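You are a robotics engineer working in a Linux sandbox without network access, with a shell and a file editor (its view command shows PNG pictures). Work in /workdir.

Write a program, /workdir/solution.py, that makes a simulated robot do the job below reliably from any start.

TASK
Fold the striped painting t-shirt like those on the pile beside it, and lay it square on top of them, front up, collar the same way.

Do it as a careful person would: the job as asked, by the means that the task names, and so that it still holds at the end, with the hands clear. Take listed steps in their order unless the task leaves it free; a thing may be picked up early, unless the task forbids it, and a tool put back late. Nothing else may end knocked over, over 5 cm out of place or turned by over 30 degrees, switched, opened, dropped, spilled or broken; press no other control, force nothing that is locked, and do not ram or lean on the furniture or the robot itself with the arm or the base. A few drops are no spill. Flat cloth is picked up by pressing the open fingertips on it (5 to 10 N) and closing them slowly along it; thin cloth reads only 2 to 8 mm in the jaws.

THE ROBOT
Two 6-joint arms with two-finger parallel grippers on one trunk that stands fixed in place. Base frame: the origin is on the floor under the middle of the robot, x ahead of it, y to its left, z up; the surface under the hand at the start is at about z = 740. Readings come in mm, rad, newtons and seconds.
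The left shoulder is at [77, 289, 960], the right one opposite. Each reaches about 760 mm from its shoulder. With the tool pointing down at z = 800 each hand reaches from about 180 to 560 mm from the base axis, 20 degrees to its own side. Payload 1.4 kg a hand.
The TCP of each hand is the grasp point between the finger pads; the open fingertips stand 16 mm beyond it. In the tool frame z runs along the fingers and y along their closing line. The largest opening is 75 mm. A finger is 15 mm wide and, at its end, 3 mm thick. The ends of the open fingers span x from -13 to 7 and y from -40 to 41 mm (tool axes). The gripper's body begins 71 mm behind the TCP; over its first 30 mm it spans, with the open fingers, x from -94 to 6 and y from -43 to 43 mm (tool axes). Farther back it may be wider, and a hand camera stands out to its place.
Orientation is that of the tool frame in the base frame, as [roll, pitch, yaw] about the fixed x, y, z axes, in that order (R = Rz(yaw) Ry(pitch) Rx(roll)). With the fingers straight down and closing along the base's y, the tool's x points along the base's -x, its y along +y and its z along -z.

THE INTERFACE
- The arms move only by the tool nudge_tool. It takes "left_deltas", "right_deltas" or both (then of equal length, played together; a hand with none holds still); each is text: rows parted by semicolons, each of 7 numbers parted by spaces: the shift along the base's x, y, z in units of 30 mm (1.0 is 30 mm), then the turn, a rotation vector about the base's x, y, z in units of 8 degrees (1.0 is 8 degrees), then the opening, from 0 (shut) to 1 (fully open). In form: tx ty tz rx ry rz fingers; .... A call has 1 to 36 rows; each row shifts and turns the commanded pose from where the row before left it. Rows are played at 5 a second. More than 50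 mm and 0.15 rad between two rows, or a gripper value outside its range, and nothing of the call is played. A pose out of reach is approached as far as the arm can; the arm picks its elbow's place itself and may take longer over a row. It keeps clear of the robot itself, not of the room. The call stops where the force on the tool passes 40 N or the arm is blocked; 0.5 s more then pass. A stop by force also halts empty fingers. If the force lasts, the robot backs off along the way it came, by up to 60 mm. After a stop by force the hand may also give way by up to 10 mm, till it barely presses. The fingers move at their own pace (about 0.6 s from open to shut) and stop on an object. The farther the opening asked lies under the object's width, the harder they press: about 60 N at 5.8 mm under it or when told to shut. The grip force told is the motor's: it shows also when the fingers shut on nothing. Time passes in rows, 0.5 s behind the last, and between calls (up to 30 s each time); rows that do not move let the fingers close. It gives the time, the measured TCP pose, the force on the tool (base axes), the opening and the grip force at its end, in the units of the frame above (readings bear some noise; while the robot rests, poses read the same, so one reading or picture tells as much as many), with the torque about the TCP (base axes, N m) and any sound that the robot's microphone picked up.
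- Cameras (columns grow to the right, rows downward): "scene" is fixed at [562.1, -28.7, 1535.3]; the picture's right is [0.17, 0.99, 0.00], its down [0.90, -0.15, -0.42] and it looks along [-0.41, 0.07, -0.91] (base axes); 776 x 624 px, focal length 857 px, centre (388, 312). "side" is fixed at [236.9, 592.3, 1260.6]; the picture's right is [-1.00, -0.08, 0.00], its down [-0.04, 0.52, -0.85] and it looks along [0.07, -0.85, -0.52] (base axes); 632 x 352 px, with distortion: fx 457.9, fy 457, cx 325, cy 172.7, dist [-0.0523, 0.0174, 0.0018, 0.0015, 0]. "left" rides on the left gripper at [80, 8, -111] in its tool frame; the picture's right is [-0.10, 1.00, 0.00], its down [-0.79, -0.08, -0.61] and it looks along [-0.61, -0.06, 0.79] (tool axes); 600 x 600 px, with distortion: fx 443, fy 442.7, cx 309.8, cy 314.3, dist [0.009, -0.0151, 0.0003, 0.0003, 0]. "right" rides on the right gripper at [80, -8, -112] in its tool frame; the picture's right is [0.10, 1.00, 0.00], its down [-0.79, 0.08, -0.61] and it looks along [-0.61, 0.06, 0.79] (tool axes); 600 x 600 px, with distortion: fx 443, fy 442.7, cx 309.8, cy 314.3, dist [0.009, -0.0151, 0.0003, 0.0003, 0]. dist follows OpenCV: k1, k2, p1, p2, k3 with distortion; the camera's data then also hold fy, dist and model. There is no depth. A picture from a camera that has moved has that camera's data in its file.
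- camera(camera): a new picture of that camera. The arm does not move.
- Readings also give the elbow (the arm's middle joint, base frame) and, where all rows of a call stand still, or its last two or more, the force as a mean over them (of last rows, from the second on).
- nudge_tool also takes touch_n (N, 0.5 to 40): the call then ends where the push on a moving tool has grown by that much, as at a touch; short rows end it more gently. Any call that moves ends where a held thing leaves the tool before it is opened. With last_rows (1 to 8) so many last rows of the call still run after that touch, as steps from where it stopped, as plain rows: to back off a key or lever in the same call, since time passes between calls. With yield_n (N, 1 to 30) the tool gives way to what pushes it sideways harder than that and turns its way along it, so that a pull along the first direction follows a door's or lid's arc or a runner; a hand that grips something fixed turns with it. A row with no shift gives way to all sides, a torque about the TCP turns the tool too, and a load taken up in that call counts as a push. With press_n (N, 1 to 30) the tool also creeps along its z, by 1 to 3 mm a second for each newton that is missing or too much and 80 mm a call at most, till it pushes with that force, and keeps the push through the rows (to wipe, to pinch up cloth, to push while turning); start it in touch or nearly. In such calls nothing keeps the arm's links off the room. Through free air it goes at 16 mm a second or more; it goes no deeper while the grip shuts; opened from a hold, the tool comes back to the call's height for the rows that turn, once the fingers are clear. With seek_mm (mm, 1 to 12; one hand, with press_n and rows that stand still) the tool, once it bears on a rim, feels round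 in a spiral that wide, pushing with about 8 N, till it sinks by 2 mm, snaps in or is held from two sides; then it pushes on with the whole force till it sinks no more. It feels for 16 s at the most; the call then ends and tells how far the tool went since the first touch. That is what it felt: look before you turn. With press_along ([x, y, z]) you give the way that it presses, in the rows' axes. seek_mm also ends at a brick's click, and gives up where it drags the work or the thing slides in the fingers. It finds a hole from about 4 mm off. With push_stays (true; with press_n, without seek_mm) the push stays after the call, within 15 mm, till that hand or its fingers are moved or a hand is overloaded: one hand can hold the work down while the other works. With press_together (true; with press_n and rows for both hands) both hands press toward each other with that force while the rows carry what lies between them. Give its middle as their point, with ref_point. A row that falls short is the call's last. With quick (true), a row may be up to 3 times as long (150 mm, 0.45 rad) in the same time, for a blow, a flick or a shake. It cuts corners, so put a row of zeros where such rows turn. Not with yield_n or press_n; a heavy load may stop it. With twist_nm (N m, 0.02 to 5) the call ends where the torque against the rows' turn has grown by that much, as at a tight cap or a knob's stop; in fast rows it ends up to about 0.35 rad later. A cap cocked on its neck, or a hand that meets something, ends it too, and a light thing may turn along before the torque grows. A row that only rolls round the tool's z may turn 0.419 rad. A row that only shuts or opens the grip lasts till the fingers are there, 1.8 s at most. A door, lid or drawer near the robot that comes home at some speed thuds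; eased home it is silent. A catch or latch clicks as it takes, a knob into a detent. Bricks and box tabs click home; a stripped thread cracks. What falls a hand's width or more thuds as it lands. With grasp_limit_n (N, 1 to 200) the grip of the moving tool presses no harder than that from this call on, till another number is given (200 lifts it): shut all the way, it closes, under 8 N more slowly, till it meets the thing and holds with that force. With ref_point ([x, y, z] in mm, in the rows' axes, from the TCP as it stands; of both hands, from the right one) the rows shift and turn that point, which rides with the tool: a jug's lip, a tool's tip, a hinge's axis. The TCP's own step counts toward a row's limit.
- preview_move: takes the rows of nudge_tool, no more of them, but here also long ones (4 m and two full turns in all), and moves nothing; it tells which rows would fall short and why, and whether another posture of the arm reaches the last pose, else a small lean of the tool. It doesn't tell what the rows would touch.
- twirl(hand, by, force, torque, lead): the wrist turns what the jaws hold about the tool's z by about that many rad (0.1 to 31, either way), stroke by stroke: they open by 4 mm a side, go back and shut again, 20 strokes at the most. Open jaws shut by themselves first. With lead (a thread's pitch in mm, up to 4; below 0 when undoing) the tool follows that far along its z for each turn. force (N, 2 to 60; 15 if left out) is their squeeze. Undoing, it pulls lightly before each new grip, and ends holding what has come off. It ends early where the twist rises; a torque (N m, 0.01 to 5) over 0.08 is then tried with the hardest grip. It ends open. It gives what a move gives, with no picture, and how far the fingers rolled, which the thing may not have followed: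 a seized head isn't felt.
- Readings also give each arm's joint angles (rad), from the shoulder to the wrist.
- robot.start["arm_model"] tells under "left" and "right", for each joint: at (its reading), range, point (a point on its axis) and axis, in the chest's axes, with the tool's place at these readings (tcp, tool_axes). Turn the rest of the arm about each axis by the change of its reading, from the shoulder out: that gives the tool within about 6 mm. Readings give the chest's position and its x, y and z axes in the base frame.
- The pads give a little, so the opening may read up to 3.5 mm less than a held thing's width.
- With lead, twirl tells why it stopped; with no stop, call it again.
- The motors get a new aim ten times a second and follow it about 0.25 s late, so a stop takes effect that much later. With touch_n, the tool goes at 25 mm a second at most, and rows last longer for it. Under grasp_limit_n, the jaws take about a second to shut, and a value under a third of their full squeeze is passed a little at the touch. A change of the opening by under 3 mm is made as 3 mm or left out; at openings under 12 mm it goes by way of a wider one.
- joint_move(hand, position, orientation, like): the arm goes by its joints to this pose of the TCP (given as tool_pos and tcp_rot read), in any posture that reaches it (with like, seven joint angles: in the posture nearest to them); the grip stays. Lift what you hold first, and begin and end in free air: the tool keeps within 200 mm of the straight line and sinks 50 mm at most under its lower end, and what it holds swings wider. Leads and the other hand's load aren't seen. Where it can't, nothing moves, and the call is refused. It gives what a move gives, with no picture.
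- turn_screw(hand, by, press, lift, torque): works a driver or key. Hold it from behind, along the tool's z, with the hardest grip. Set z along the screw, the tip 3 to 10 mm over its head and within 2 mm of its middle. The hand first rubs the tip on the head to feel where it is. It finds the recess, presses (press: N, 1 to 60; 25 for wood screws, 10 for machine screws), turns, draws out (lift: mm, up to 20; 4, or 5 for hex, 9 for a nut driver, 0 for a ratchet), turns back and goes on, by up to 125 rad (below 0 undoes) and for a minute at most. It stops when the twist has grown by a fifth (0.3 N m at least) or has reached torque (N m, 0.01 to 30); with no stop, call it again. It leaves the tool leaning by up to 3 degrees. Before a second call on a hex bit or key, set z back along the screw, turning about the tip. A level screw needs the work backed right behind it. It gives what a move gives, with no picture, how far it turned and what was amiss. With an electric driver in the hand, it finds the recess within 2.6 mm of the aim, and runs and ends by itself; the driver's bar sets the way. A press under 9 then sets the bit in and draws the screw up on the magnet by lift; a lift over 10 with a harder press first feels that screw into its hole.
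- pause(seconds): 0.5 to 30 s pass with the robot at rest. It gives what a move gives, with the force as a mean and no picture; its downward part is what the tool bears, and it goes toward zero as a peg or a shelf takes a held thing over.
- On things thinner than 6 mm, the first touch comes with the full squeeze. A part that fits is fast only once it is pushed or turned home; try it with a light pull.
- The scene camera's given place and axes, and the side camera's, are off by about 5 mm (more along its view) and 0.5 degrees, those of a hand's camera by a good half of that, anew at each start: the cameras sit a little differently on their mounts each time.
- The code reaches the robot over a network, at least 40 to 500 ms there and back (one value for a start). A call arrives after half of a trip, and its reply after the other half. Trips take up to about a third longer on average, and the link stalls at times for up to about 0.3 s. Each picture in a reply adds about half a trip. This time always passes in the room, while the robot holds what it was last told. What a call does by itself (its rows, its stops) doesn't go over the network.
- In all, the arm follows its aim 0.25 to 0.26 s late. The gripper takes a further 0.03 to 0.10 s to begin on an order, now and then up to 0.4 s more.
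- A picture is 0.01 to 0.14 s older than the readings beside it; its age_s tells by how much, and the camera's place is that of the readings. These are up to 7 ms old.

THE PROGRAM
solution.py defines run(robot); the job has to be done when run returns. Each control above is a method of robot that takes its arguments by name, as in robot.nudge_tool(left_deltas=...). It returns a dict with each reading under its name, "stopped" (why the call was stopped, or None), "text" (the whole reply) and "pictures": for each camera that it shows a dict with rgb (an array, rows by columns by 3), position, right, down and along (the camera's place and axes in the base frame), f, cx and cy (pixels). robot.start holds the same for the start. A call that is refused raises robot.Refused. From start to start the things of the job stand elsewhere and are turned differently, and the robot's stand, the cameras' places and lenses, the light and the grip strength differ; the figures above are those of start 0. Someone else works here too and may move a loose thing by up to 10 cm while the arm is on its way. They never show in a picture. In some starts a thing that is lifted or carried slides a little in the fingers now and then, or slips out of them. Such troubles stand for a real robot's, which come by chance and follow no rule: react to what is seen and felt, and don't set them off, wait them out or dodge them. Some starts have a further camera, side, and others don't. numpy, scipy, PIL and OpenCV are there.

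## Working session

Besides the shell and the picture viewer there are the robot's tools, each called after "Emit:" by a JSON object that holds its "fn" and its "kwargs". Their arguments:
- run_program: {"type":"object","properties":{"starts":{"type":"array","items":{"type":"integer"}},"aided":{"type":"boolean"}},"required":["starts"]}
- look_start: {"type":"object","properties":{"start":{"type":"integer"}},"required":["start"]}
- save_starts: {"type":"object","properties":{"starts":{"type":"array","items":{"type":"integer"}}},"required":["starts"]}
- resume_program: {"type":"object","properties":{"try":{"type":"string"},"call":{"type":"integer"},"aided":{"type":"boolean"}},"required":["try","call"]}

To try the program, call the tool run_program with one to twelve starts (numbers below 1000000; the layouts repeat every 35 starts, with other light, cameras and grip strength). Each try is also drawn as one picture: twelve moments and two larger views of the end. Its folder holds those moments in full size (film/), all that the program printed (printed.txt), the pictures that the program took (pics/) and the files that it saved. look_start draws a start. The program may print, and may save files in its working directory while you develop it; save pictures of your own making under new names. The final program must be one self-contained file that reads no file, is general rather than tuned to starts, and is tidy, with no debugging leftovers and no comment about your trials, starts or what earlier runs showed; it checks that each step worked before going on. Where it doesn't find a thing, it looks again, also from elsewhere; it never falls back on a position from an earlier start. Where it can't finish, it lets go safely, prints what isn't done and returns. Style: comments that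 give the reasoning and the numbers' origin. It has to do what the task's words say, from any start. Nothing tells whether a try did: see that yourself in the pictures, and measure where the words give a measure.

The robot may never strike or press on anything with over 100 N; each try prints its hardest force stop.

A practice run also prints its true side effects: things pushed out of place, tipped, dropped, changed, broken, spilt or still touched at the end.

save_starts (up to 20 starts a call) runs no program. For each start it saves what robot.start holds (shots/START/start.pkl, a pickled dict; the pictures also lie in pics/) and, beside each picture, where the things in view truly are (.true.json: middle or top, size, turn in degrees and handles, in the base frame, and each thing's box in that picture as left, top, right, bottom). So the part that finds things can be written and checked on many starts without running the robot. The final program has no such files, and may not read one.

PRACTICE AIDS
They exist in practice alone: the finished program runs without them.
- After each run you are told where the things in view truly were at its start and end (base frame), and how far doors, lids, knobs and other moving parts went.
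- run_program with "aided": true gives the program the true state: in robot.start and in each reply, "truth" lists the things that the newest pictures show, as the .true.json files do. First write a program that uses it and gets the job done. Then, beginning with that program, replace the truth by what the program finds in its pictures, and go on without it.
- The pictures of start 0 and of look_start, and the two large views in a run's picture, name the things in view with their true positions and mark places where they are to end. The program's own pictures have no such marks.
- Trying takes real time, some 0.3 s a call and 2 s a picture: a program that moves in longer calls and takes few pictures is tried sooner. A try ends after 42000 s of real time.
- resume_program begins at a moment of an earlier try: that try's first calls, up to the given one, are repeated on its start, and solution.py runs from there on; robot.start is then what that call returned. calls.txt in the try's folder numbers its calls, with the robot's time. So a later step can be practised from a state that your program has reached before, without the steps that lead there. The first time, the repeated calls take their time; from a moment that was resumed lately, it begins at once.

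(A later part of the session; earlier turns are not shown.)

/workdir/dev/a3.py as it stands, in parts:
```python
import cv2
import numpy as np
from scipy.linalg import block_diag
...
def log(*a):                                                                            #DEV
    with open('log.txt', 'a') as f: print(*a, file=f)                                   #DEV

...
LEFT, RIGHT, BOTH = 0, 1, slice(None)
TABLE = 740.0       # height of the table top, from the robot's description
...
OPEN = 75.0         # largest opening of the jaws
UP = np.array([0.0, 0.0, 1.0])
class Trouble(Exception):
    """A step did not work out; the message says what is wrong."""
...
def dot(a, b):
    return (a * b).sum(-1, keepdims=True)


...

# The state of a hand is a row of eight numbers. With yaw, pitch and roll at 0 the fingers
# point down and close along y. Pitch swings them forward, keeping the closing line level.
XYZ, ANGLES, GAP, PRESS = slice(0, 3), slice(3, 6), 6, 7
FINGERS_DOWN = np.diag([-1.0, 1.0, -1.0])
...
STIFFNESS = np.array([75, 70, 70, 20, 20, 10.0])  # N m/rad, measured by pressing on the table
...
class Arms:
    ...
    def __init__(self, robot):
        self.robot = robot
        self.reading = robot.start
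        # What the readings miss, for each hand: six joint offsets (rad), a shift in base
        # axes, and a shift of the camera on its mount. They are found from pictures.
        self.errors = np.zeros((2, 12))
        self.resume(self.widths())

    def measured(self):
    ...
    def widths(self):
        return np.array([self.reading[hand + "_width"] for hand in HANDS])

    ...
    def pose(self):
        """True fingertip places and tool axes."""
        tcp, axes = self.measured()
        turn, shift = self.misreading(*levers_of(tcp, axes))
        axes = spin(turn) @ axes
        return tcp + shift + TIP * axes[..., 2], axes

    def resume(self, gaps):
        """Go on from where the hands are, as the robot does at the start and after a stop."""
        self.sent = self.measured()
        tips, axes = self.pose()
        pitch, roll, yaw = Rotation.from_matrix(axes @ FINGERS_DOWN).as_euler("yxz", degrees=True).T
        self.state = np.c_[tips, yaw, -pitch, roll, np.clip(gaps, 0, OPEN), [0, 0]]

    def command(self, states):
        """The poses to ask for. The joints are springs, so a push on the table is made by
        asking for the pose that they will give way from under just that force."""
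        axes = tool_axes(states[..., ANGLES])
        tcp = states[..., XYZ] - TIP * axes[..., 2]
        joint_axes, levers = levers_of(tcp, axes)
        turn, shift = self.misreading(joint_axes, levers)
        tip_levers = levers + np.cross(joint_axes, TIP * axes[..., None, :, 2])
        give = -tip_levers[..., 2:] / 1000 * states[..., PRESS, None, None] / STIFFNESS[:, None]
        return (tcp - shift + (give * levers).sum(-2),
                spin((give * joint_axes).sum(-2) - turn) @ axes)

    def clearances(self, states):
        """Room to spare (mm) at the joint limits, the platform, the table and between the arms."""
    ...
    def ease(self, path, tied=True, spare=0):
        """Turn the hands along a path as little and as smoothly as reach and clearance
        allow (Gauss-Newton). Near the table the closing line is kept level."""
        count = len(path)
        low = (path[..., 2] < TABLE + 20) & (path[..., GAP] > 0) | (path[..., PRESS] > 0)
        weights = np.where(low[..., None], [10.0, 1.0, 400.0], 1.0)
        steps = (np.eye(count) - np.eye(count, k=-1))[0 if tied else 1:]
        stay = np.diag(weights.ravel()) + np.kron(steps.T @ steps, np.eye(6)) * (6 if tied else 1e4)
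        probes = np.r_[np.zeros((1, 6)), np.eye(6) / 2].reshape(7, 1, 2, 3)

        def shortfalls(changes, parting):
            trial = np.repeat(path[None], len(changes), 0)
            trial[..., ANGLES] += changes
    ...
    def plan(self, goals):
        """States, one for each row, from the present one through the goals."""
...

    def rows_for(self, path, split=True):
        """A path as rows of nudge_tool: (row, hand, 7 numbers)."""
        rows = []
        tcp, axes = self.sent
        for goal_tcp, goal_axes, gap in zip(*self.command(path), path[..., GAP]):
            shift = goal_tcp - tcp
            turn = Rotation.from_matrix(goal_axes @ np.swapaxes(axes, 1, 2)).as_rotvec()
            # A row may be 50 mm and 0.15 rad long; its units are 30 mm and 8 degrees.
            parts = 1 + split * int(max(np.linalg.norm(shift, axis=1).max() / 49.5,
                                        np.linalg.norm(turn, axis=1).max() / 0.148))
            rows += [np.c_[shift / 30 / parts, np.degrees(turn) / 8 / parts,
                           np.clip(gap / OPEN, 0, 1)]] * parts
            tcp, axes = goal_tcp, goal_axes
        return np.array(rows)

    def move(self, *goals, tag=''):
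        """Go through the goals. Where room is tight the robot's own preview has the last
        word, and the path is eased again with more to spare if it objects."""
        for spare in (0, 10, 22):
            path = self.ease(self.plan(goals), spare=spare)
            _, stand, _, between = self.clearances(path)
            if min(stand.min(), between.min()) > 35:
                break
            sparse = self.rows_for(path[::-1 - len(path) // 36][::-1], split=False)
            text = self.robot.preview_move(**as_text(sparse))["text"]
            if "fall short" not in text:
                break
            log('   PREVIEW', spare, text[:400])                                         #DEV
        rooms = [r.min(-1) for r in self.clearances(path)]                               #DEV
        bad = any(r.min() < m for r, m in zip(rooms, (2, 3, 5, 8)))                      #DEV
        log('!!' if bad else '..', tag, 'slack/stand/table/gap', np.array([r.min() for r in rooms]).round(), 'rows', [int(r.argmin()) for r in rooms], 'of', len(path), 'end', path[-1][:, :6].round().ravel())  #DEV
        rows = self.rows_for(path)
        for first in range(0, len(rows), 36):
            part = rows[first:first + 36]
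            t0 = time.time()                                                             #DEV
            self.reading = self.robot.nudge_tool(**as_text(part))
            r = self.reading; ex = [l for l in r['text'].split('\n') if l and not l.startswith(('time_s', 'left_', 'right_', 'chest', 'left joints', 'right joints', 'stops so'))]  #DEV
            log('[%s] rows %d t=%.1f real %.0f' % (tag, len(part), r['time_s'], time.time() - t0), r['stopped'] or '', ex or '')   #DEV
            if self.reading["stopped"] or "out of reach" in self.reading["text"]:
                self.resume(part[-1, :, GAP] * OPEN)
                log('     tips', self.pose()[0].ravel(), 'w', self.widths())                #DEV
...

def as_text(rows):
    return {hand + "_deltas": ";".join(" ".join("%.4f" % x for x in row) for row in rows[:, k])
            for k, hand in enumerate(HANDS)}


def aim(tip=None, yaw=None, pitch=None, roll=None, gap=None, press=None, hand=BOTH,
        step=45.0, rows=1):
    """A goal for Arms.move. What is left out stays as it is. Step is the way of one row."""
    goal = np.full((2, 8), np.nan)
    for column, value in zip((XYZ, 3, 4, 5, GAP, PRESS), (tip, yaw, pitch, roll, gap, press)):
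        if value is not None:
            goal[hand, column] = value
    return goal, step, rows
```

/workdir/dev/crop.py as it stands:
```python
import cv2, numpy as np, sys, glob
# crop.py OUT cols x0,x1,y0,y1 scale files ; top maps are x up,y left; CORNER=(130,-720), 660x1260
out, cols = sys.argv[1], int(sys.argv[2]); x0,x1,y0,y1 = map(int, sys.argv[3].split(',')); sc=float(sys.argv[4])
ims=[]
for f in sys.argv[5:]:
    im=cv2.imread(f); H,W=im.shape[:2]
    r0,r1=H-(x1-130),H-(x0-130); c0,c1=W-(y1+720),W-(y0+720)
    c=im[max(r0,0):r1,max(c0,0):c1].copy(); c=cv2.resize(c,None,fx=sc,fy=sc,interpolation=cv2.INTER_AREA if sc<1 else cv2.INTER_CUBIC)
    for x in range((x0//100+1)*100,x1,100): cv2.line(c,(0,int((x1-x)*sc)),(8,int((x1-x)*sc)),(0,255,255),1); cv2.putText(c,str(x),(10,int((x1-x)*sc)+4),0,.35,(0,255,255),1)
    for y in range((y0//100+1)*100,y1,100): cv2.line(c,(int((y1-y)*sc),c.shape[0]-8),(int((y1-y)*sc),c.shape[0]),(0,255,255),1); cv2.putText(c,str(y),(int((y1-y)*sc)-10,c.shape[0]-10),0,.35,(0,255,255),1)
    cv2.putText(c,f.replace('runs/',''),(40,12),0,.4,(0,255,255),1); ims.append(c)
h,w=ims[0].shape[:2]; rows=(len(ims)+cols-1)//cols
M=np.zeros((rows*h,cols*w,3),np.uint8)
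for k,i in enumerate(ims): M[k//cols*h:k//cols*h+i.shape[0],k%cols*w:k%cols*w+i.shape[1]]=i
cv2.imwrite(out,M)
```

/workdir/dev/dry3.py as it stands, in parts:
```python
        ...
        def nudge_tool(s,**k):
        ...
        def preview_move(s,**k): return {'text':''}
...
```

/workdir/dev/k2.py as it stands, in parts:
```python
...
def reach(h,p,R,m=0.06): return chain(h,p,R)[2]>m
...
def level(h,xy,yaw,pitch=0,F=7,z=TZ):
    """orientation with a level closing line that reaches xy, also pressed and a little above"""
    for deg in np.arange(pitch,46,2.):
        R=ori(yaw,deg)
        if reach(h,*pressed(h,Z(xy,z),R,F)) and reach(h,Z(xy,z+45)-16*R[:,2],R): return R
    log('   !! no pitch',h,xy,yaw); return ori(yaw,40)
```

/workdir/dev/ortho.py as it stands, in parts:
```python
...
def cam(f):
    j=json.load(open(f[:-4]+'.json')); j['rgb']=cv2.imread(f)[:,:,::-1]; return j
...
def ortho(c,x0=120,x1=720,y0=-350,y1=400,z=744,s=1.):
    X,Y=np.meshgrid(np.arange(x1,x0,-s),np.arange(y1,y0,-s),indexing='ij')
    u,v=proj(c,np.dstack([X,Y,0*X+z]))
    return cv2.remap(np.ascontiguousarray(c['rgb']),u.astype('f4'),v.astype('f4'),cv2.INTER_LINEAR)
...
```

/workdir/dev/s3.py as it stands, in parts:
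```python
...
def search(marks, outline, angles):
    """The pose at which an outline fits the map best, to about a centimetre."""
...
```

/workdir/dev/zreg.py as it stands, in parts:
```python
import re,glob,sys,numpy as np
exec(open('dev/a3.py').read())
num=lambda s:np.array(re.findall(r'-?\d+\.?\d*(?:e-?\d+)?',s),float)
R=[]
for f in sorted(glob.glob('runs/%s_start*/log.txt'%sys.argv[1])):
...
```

View /tmp/m.png

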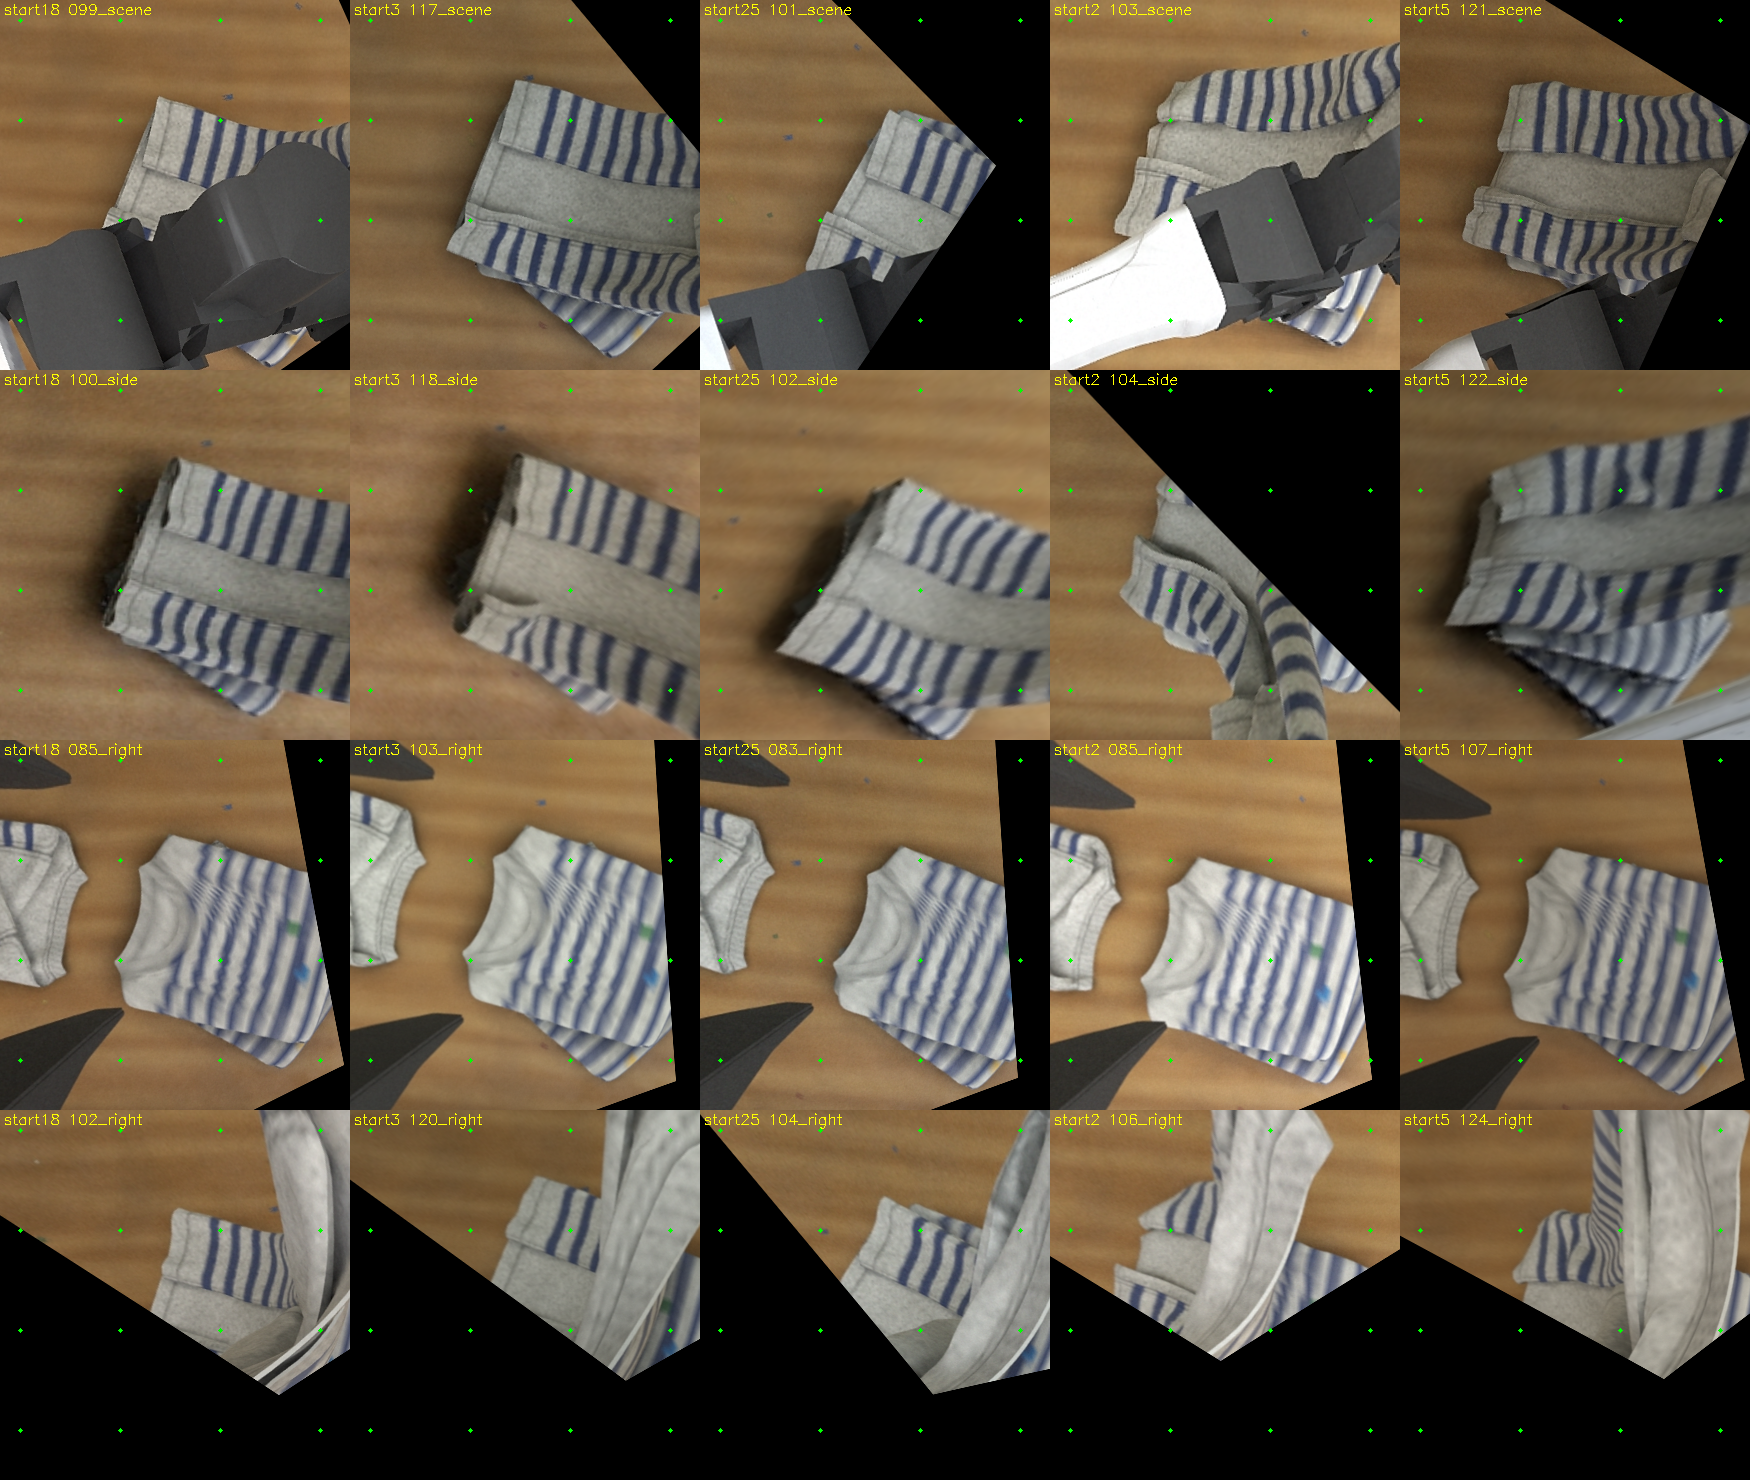

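```bash
cd /workdir && python3 dev/crop.py /tmp/m.png 3 180,720,-90,480 1 runs/014_start9/top*_{R1,S3}.png runs/014_start2/top*_R1.png runs/014_start22/top*_{R1,S3}.png runs/014_start2/top*_S3.png; grep -A32 VARIANT runs/014_start9/log.txt | grep -v "^\[" | cut -c1-200; grep -h "^\.\. S3\|^!! S3" -A2 runs/014_start{9,2,22}/log.txt | cut -c1-200
```

```text
VARIANT (40, 10, 285, -30, 35, 38, 20) 8 dx 34.7432723070512
    far grip 350
    pinch [281.1 -39.2 600.7 -23.6] [-9.2 -4.2 -0.  13.4 31.2  0. ] off yaw [-0.   0.6]
.. hover slack/stand/table/gap [ 5. 53. 62. 22.] rows [4, 9, 9, 9] of 10 end [284. -43. 778.  -9.  -4.  -0. 599. -25. 781.  13.  41.   2.]
     off [ 1.   1.7  1.2 -1.5 -1.3 -7.6] F [-6.4, 7.0, 1.9] [6.7, 3.2, -1.6] w [45.9 45.9]
    shirt [246.6  54.7   2.9] [97, 97, 100, 100, 100, 98, 100, 100] [ 0.6 -0.2  0.7  1.  -0.9  1.5  0.2 -0.2  0.  -0.1 -0.6  0.6]
.. pinch slack/stand/table/gap [12. 18. 51. 25.] rows [1, 4, 4, 0] of 13 end [284. -47. 742.  -9.  -4.  -0. 599. -27. 745.  13.  31.   0.]
     off [ 0.2 -0.4  2.3  1.3  5.2 -0.5] F [-0.1, -0.2, 10.6] [0.4, 0.2, 12.5] w [3.1 3.1]
.. R1 slack/stand/table/gap [ 7. 33. 66. 28.] rows [6, 0, 0, 0] of 43 end [ 645.  347.  762. -105.   -6.   10.  572.   33.  762.  -80.   -9.   16.]
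     off [-6.6 -6.8 -1.2 -3.8  6.8  4. ] F [-13.3, -1.1, 1.5] [-11.1, -4.4, 1.0] w [3.1 3.1]
.. release slack/stand/table/gap [  8. 344.  75. 158.] rows [3, 1, 1, 0] of 4 end [ 645.  347.  832. -107.   -8.   12.  572.   33.  832.  -82.  -11.   18.]
     off [-1.8 -0.1 -6.5 -2.5  1.9 -7.6] F [0.9, -0.2, -1.6] [-11.4, -5.5, -1.3] w [25.8 25.8]
.. look slack/stand/table/gap [  5. 261. 151. 169.] rows [16, 13, 0, 0] of 21 end [ 519.  401. 1000. -105.   -6.    6.  426.    1. 1000.   76.   18.   -9.]
     off [-0.2 -1.8 -3.6  1.4  0.2 -5.1] F [-7.2, -1.6, -3.9] [0.5, 0.1, -1.0] w [0. 0.]
.. look slack/stand/table/gap [  7. 285. 325. 208.] rows [2, 2, 1, 2] of 3 end [ 519.  401. 1000. -105.   -6.    6.  426.    1. 1000.   81.   11.  -16.]
     off [-0.8 -1.2 -0.1  0.5  0.8  1.3] F [-3.1, 0.0, -2.2] [-3.9, -4.6, -2.9] w [75.1 75.1]
    SHAPE R1 angle -14.2 ends [102.1 517.2] corners [263.5 163.7 567.1 118.2] [309.8 514.  567.9 514.5] widths [285.7 332.2 254.2 258.1 255.6]
    edges [423.1 409.9 265.2 142.4] fold [ 73.1 165.7]
    pinch [434.7 406.9 276.8 139.5] [-104.2   -0.6   -0.    75.9    4.5   -0. ] off yaw [0. 0.]
.. hover slack/stand/table/gap [  7.  71. 113. 110.] rows [5, 7, 7, 5] of 8 end [ 440.  408.  777. -104.   -1.   -0.  279.  143.  778.   78.   10.   -4.]
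     off [ 2.5 -1.1  2.7  3.4  0.7  2.8] F [0.6, 0.2, 2.3] [2.2, 3.5, 1.0] w [43.9 43.9]
.. pinch slack/stand/table/gap [ 8. 72. 77. 93.] rows [0, 4, 3, 3] of 12 end [ 457.  404.  741. -104.   -1.   -0.  296.  139.  742.   76.    5.   -0.]
     off [-8.5 -0.1 -1.2 -6.7  0.1  6.1] F [-3.7, 0.2, 8.6] [-0.9, 1.6, 10.8] w [2.7 2.4]
.. S3 slack/stand/table/gap [ 5. 92. 79. 97.] rows [11, 0, 16, 4] of 17 end [ 528.  383.  754. -104.   -1.   -0.  549.   71.  758.   85.   20.  -20.]
.. S3 slack/stand/table/gap [ 5. 92. 79. 97.] rows [11, 0, 16, 4] of 17 end [ 528.  383.  754. -104.   -1.   -0.  549.   71.  758.   85.   20.  -20.]
[S3] rows 17 t=89.0 real 94  
     off [ 0.2  0.8  1.2 -4.   4.8  4. ] F [-5.5, -0.5, 1.5] [8.2, 6.7, 0.3] w [2.7 2.4]
--
.. S3 slack/stand/table/gap [ 5. 66. 76. 60.] rows [12, 0, 0, 2] of 16 end [ 496.  396.  754. -102.  -10.   -0.  519.  101.  758.   77.   24.  -13.]
[S3] rows 16 t=57.7 real 84  
     off [ 1.   1.4  1.8 -3.8  1.5  2.2] F [-2.0, 0.8, 2.8] [-13.4, -9.8, 0.5] w [3.1 3.7]
--
.. S3 slack/stand/table/gap [ 6. 47. 85. 91.] rows [7, 0, 0, 1] of 16 end [ 479.  399.  754. -102.   -2.   -0.  509.   90.  758.   79.   16.  -11.]
[S3] rows 16 t=62.7 real 97  
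     off [-2.6  3.5 -0.9 -1.4  2.6  4.8] F [-9.3, -0.5, 1.5] [-2.2, -0.7, 2.0] w [2.2 2.8]
```

View /tmp/m.png

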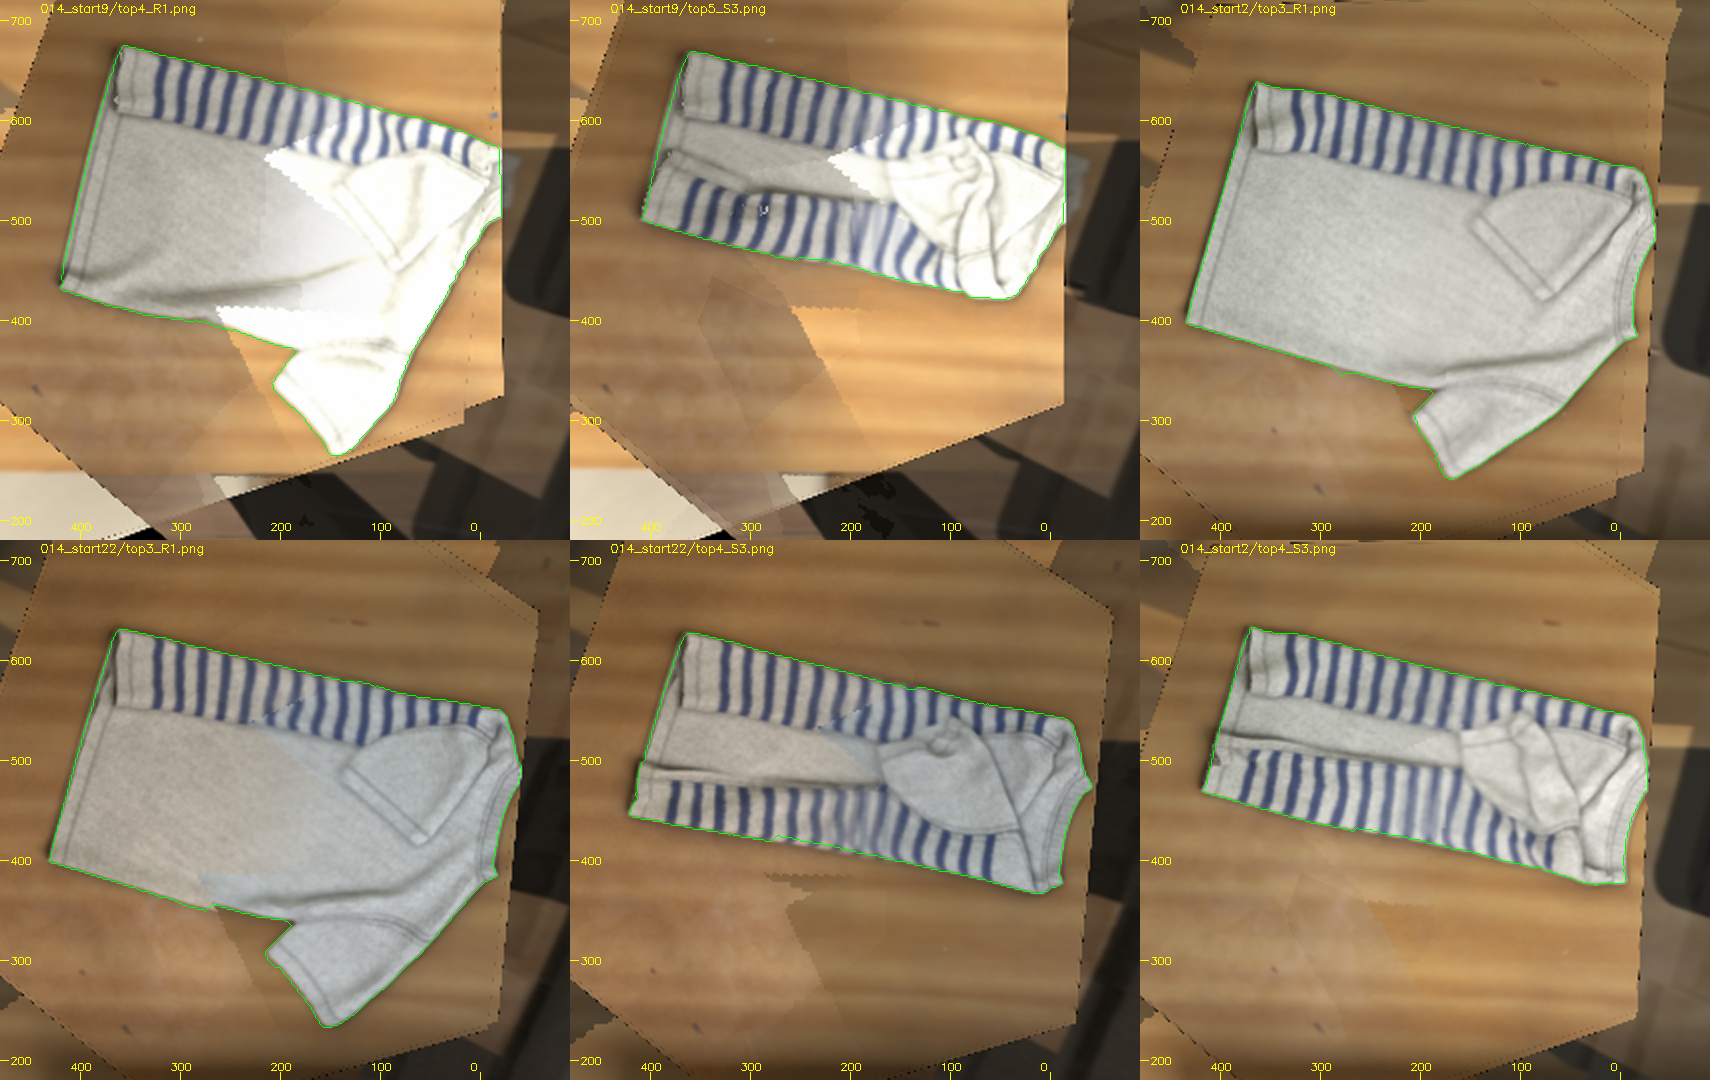

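```bash
cd /workdir && python3 - <<'E'
import sys; sys.path.insert(0,'dev')
from ortho import *
ims=[]
for s in range(35):
    fs=[f for f in glob.glob(f'shots/{s}/pics/*.png') if 'scene' in f or 'side' in f]
    row=[]
    for f in sorted(fs)+['']*(2-len(fs)):
        im=ortho(cam(f),100,340,-450,450,740,4).copy() if f else np.zeros((60,225,3),np.uint8)
        for x in (150,200,250): 
            for c in (0,110,219): cv2.line(im,(c,(340-x)//4),(c+5,(340-x)//4),(0,255,0),1)
        row.append(im)
    im=np.hstack(row); cv2.putText(im,str(s),(8,12),0,.45,(255,255,0),1); ims.append(np.pad(im,((2,2),(2,2),(0,0))))
ims.append(0*ims[0])
cv2.imwrite('/tmp/m.png',np.vstack([np.hstack(ims[i:i+4]) for i in range(0,36,4)])[:,:,::-1])
E
```

```text
(no output)
```

View /tmp/m.png

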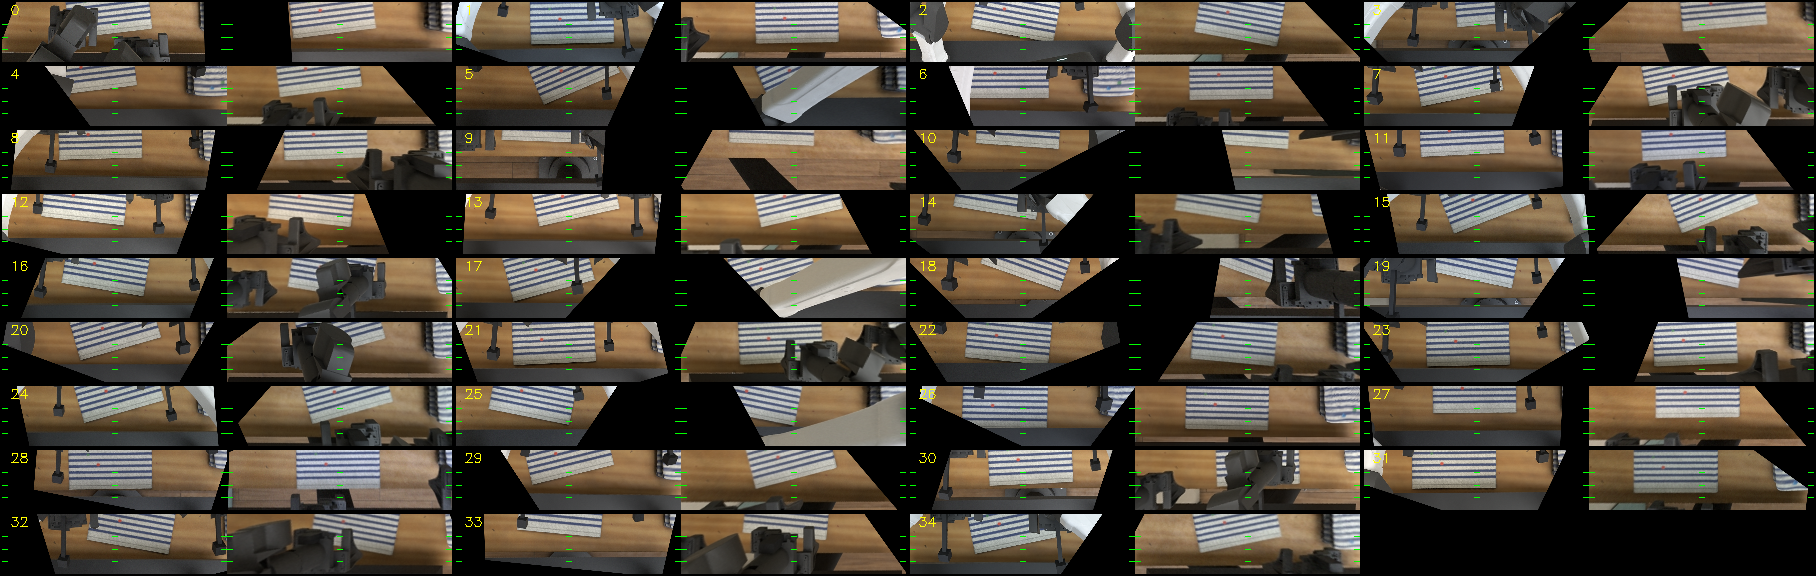

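```bash
cd /workdir && cp dev/a3.py dev/a3_014.py && cp dev/s3.py dev/s3_014.py && python3 - <<'E'
s=open('dev/a3.py').read()
def rep(a,b,n=1):
    global s
    assert s.count(a)>=1,a
    s=s.replace(a,b)
rep('import cv2\n','import re\n\nimport cv2\n')
rep('''# The state of a hand is a row of eight numbers. With yaw, pitch and roll at 0 the fingers
# point down and close along y. Pitch swings them forward, keeping the closing line level.
XYZ, ANGLES, GAP, PRESS = slice(0, 3), slice(3, 6), 6, 7''','''# The state of a hand is a row of ten numbers: the fingertips' place, three angles, the gap
# of the jaws and the force that it exerts. With yaw, pitch and roll at 0 the fingers point
# down and close along y. Pitch swings them forward, roll then swings them to the left.
XYZ, ANGLES, GAP, PUSH = slice(0, 3), slice(3, 6), 6, slice(7, 10)''')
rep('''        self.errors = np.zeros((2, 12))
''','''        self.errors = np.zeros((2, 12))
        self.holding = False
''')
rep("np.clip(gaps, 0, OPEN), [0, 0]]","np.clip(gaps, 0, OPEN), 0 * tips]")
rep('''so a push on the table is made by
        asking''','''so a push is made by
        asking''')
rep("give = -tip_levers[..., 2:] / 1000 * states[..., PRESS, None, None] / STIFFNESS[:, None]","give = dot(tip_levers / 1000, states[..., None, PUSH]) / STIFFNESS[:, None]")
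rep('''Near the table the closing line is kept level."""''','''Open fingers near the table keep their yaw and roll."""''')
rep("low = (path[..., 2] < TABLE + 20) & (path[..., GAP] > 0) | (path[..., PRESS] > 0)","low = (path[..., 2] < TABLE + 20) & (path[..., GAP] > 0) | (path[..., PUSH] @ UP < 0)")
i=s.index('    def rows_for('); j=s.index('def as_text(')
s=s[:i]+'''    def rows_for(self, path, split=True):
        """A path as rows of nudge_tool (row, hand, 7 numbers), and each row's place in it."""
        rows, places = [], []
        tcp, axes = self.sent
        for place, (goal_tcp, goal_axes) in enumerate(zip(*self.command(path))):
            shift = goal_tcp - tcp
            turn = Rotation.from_matrix(goal_axes @ np.swapaxes(axes, 1, 2)).as_rotvec()
            # A row may be 50 mm and 0.15 rad long; its units are 30 mm and 8 degrees.
            parts = 1 + split * int(max(np.linalg.norm(shift, axis=1).max() / 49.5,
                                        np.linalg.norm(turn, axis=1).max() / 0.148))
            rows += [np.c_[shift / 30 / parts, np.degrees(turn) / 8 / parts,
                           np.clip(path[place, :, GAP] / OPEN, 0, 1)]] * parts
            places += [place] * parts
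            tcp, axes = goal_tcp, goal_axes
        return np.array(rows), places

    def move(self, *goals, tag=''):
        """Go through the goals. Where room is tight the robot's own preview has the last
        word, and the path is eased again with more to spare if it objects."""
        for spare in (0, 10, 22):
            path = self.ease(self.plan(goals), spare=spare)
            _, stand, _, between = self.clearances(path)
            if min(stand.min(), between.min()) > 40:
                break
            sparse, _ = self.rows_for(path[::-1 - len(path) // 36][::-1], split=False)
            text = self.robot.preview_move(**as_text(sparse))["text"]
            if "fall short" not in text:
                break
            log('   PREVIEW', spare, text[:400])                                         #DEV
        rooms = [r.min(-1) for r in self.clearances(path)]                               #DEV
        bad = any(r.min() < m for r, m in zip(rooms, (2, 3, 5, 8)))                      #DEV
        log('!!' if bad else '..', tag, 'slack/stand/table/gap', np.array([r.min() for r in rooms]).round(), 'rows', [int(r.argmin()) for r in rooms], 'of', len(path), 'end', path[-1][:, :6].round().ravel())  #DEV
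        self.tag = tag                                                                   #DEV
        for _ in range(6):
            cut = self.play(path)
            if cut is None:
                return
            path = path[min(cut + 1, len(path) - 1):]
        raise Trouble("a place is out of reach")

    def play(self, path):
        """Play a path. A row that falls short, or cloth that gives way between closing
        fingers, ends a call without harm: then the place where it ended is returned."""
        rows, places = self.rows_for(path)
        for first in range(0, len(rows), 36):
            t0 = time.time()                                                             #DEV
            self.reading = self.robot.nudge_tool(**as_text(rows[first:first + 36]))
            r = self.reading; ex = [l for l in r['text'].split('\\n') if l and not l.startswith(('time_s', 'left_', 'right_', 'chest', 'left joints', 'right joints', 'stops so', 'truth'))]  #DEV
            log('[%s] rows %d t=%.1f real %.0f' % (self.tag, len(rows[first:first + 36]), r['time_s'], time.time() - t0), 'STOPPED ' + r['stopped'] if r['stopped'] else '', ex or '')   #DEV
            stopped = self.reading["stopped"] or ""
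            end = re.search(r"(?:stopped in|out of reach.*?) row (\\d+)", stopped + self.reading["text"])
            if stopped or end:
                cut = places[min(first + int(end[1]), len(rows)) - 1] if end else 0
                self.resume(path[cut, :, GAP])
                log('     CUT', cut, 'tips', self.pose()[0].ravel(), 'w', self.widths())   #DEV
                if stopped and "left the tool" not in stopped:
                    raise Trouble("a move was stopped: " + stopped)
                if not stopped and path[cut, :, PUSH].any():      # the push is still asked for
                    self.sent, self.state = self.command(path[cut]), path[cut]
            else:
                cut = None
            # Jaws that have lost the cloth read 0.0.
            if self.holding and self.widths().min() < 0.4:
                self.resume(0 * self.widths())
                raise Trouble("the shirt slipped out of the fingers")
            if cut is not None:
                return cut
        self.sent, self.state = self.command(path[-1]), path[-1]
        log('     off', (self.pose()[0] - self.state[:, XYZ]).ravel(), 'F', r['left_contact_force'], r['right_contact_force'], 'w', self.widths())   #DEV
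        return None


'''+s[j:]
rep("gap=None, press=None, hand=BOTH","gap=None, push=None, hand=BOTH")
rep("goal = np.full((2, 8), np.nan)","goal = np.full((2, 10), np.nan)")
rep("zip((XYZ, 3, 4, 5, GAP, PRESS), (tip, yaw, pitch, roll, gap, press))","zip((XYZ, 3, 4, 5, GAP, PUSH), (tip, yaw, pitch, roll, gap, push))")
open('dev/a3.py','w').write(s)
E
grep -rh "out of reach\|stopped in" runs/*/log.txt | sed 's/.*real [0-9]* //' | cut -c1-220 | sed 's/[0-9.]\+/N/g' | sort | uniq -c | sort -rn | head -20
```

```text
     14  ['left hand out of reach, approached as far as the arm can: row N (row N: the arm would meet the other arm; short by N mm and N rad)', 'stops so far: N']
     11 FAILED a move was stopped: out of reach
      8  ['right hand out of reach, approached as far as the arm can: row N (row N: the arm would meet the other arm; short by N mm and N rad)']
      7  ['left hand out of reach, approached as far as the arm can: row N (row N: the arm would meet the other arm; short by N mm and N rad)', 'right hand out of reach, approached as far as the arm can: row N (row N: the a
      6 stopped in row N (left hand): the arm was blocked (arm near the other arm); the commanded pose is now the measured one ['stops so far: N', 'stopped in row N (left hand): the arm was blocked (arm near the other arm); the 
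      5  ["right hand out of reach, approached as far as the arm can: row N (row N: the arm would meet the robot's body; short by N mm and N rad)"]
      4 stopped in row N (left hand): the held thing left the tool; the commanded pose is now the measured one ['stopped in row N (left hand): the held thing left the tool; the commanded pose is now the measured one']
      4 stopped in row N (left hand): the arm was blocked (arm near the other arm); the commanded pose is now the measured one ['left hand out of reach, approached as far as the arm can: row N (row N: the arm would meet the othe
      4  ['left hand out of reach, approached as far as the arm can: row N (row N: the arm would meet the other arm; short by N mm and N rad)']
      3 FAILED a move was stopped: stopped in row N (left hand): the arm was blocked (arm near the other arm); the commanded pose is now the measured one
      2 stopped in row N (right hand): the force on the tool passed its limit at N N (the readings are from after the stop); the commanded pose is now the measured one ['stopped in row N (right hand): the force on the tool pass
      2 stopped in row N (left hand): the arm was blocked (arm near the other arm); the commanded pose is now the measured one ['left hand out of reach, approached as far as the arm can: row N (row N: the arm would meet the o
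      2 FAILED a move was stopped: stopped in row N (right hand): the force on the tool passed its limit at N N (the readings are from after the stop); the commanded pose is now the measured one
      2 FAILED a move was stopped: stopped in row N (left hand): the held thing left the tool; the commanded pose is now the measured one
      2  ['right hand out of reach, approached as far as the arm can: row N (row N: the arm would meet the other arm; short by N mm and N rad)', 'stops so far: N']
      2  ['left hand out of reach, approached as far as the arm can: row N (row N: the arm would meet the other arm; short by N mm and N rad)', 'right hand out of reach, approached as far as the arm can: row N (row N: the ar
      2  ['left hand out of reach, approached as far as the arm can: row N (row N: the arm would meet the other arm; short by N mm and N rad)', 'right hand out of reach, approached as far as the arm can: row N (row N: the
      2  ['left hand out of reach, approached as far as the arm can: row N (row N: the arm would meet the other arm; short by N mm and N rad)', 'right hand out of reach, approached as far as the arm can: row N (row N:
      2  ["left hand out of reach, approached as far as the arm can: row N (row N: the arm would meet the robot's body; short by N mm and N rad)", 'stops so far: N']
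      1 stopped in row N (right hand): the held thing left the tool; the commanded pose is now the measured one ['stops so far: N, the hardest at N N', 'stopped in row N (right hand): the held thing left the tool; the command
```

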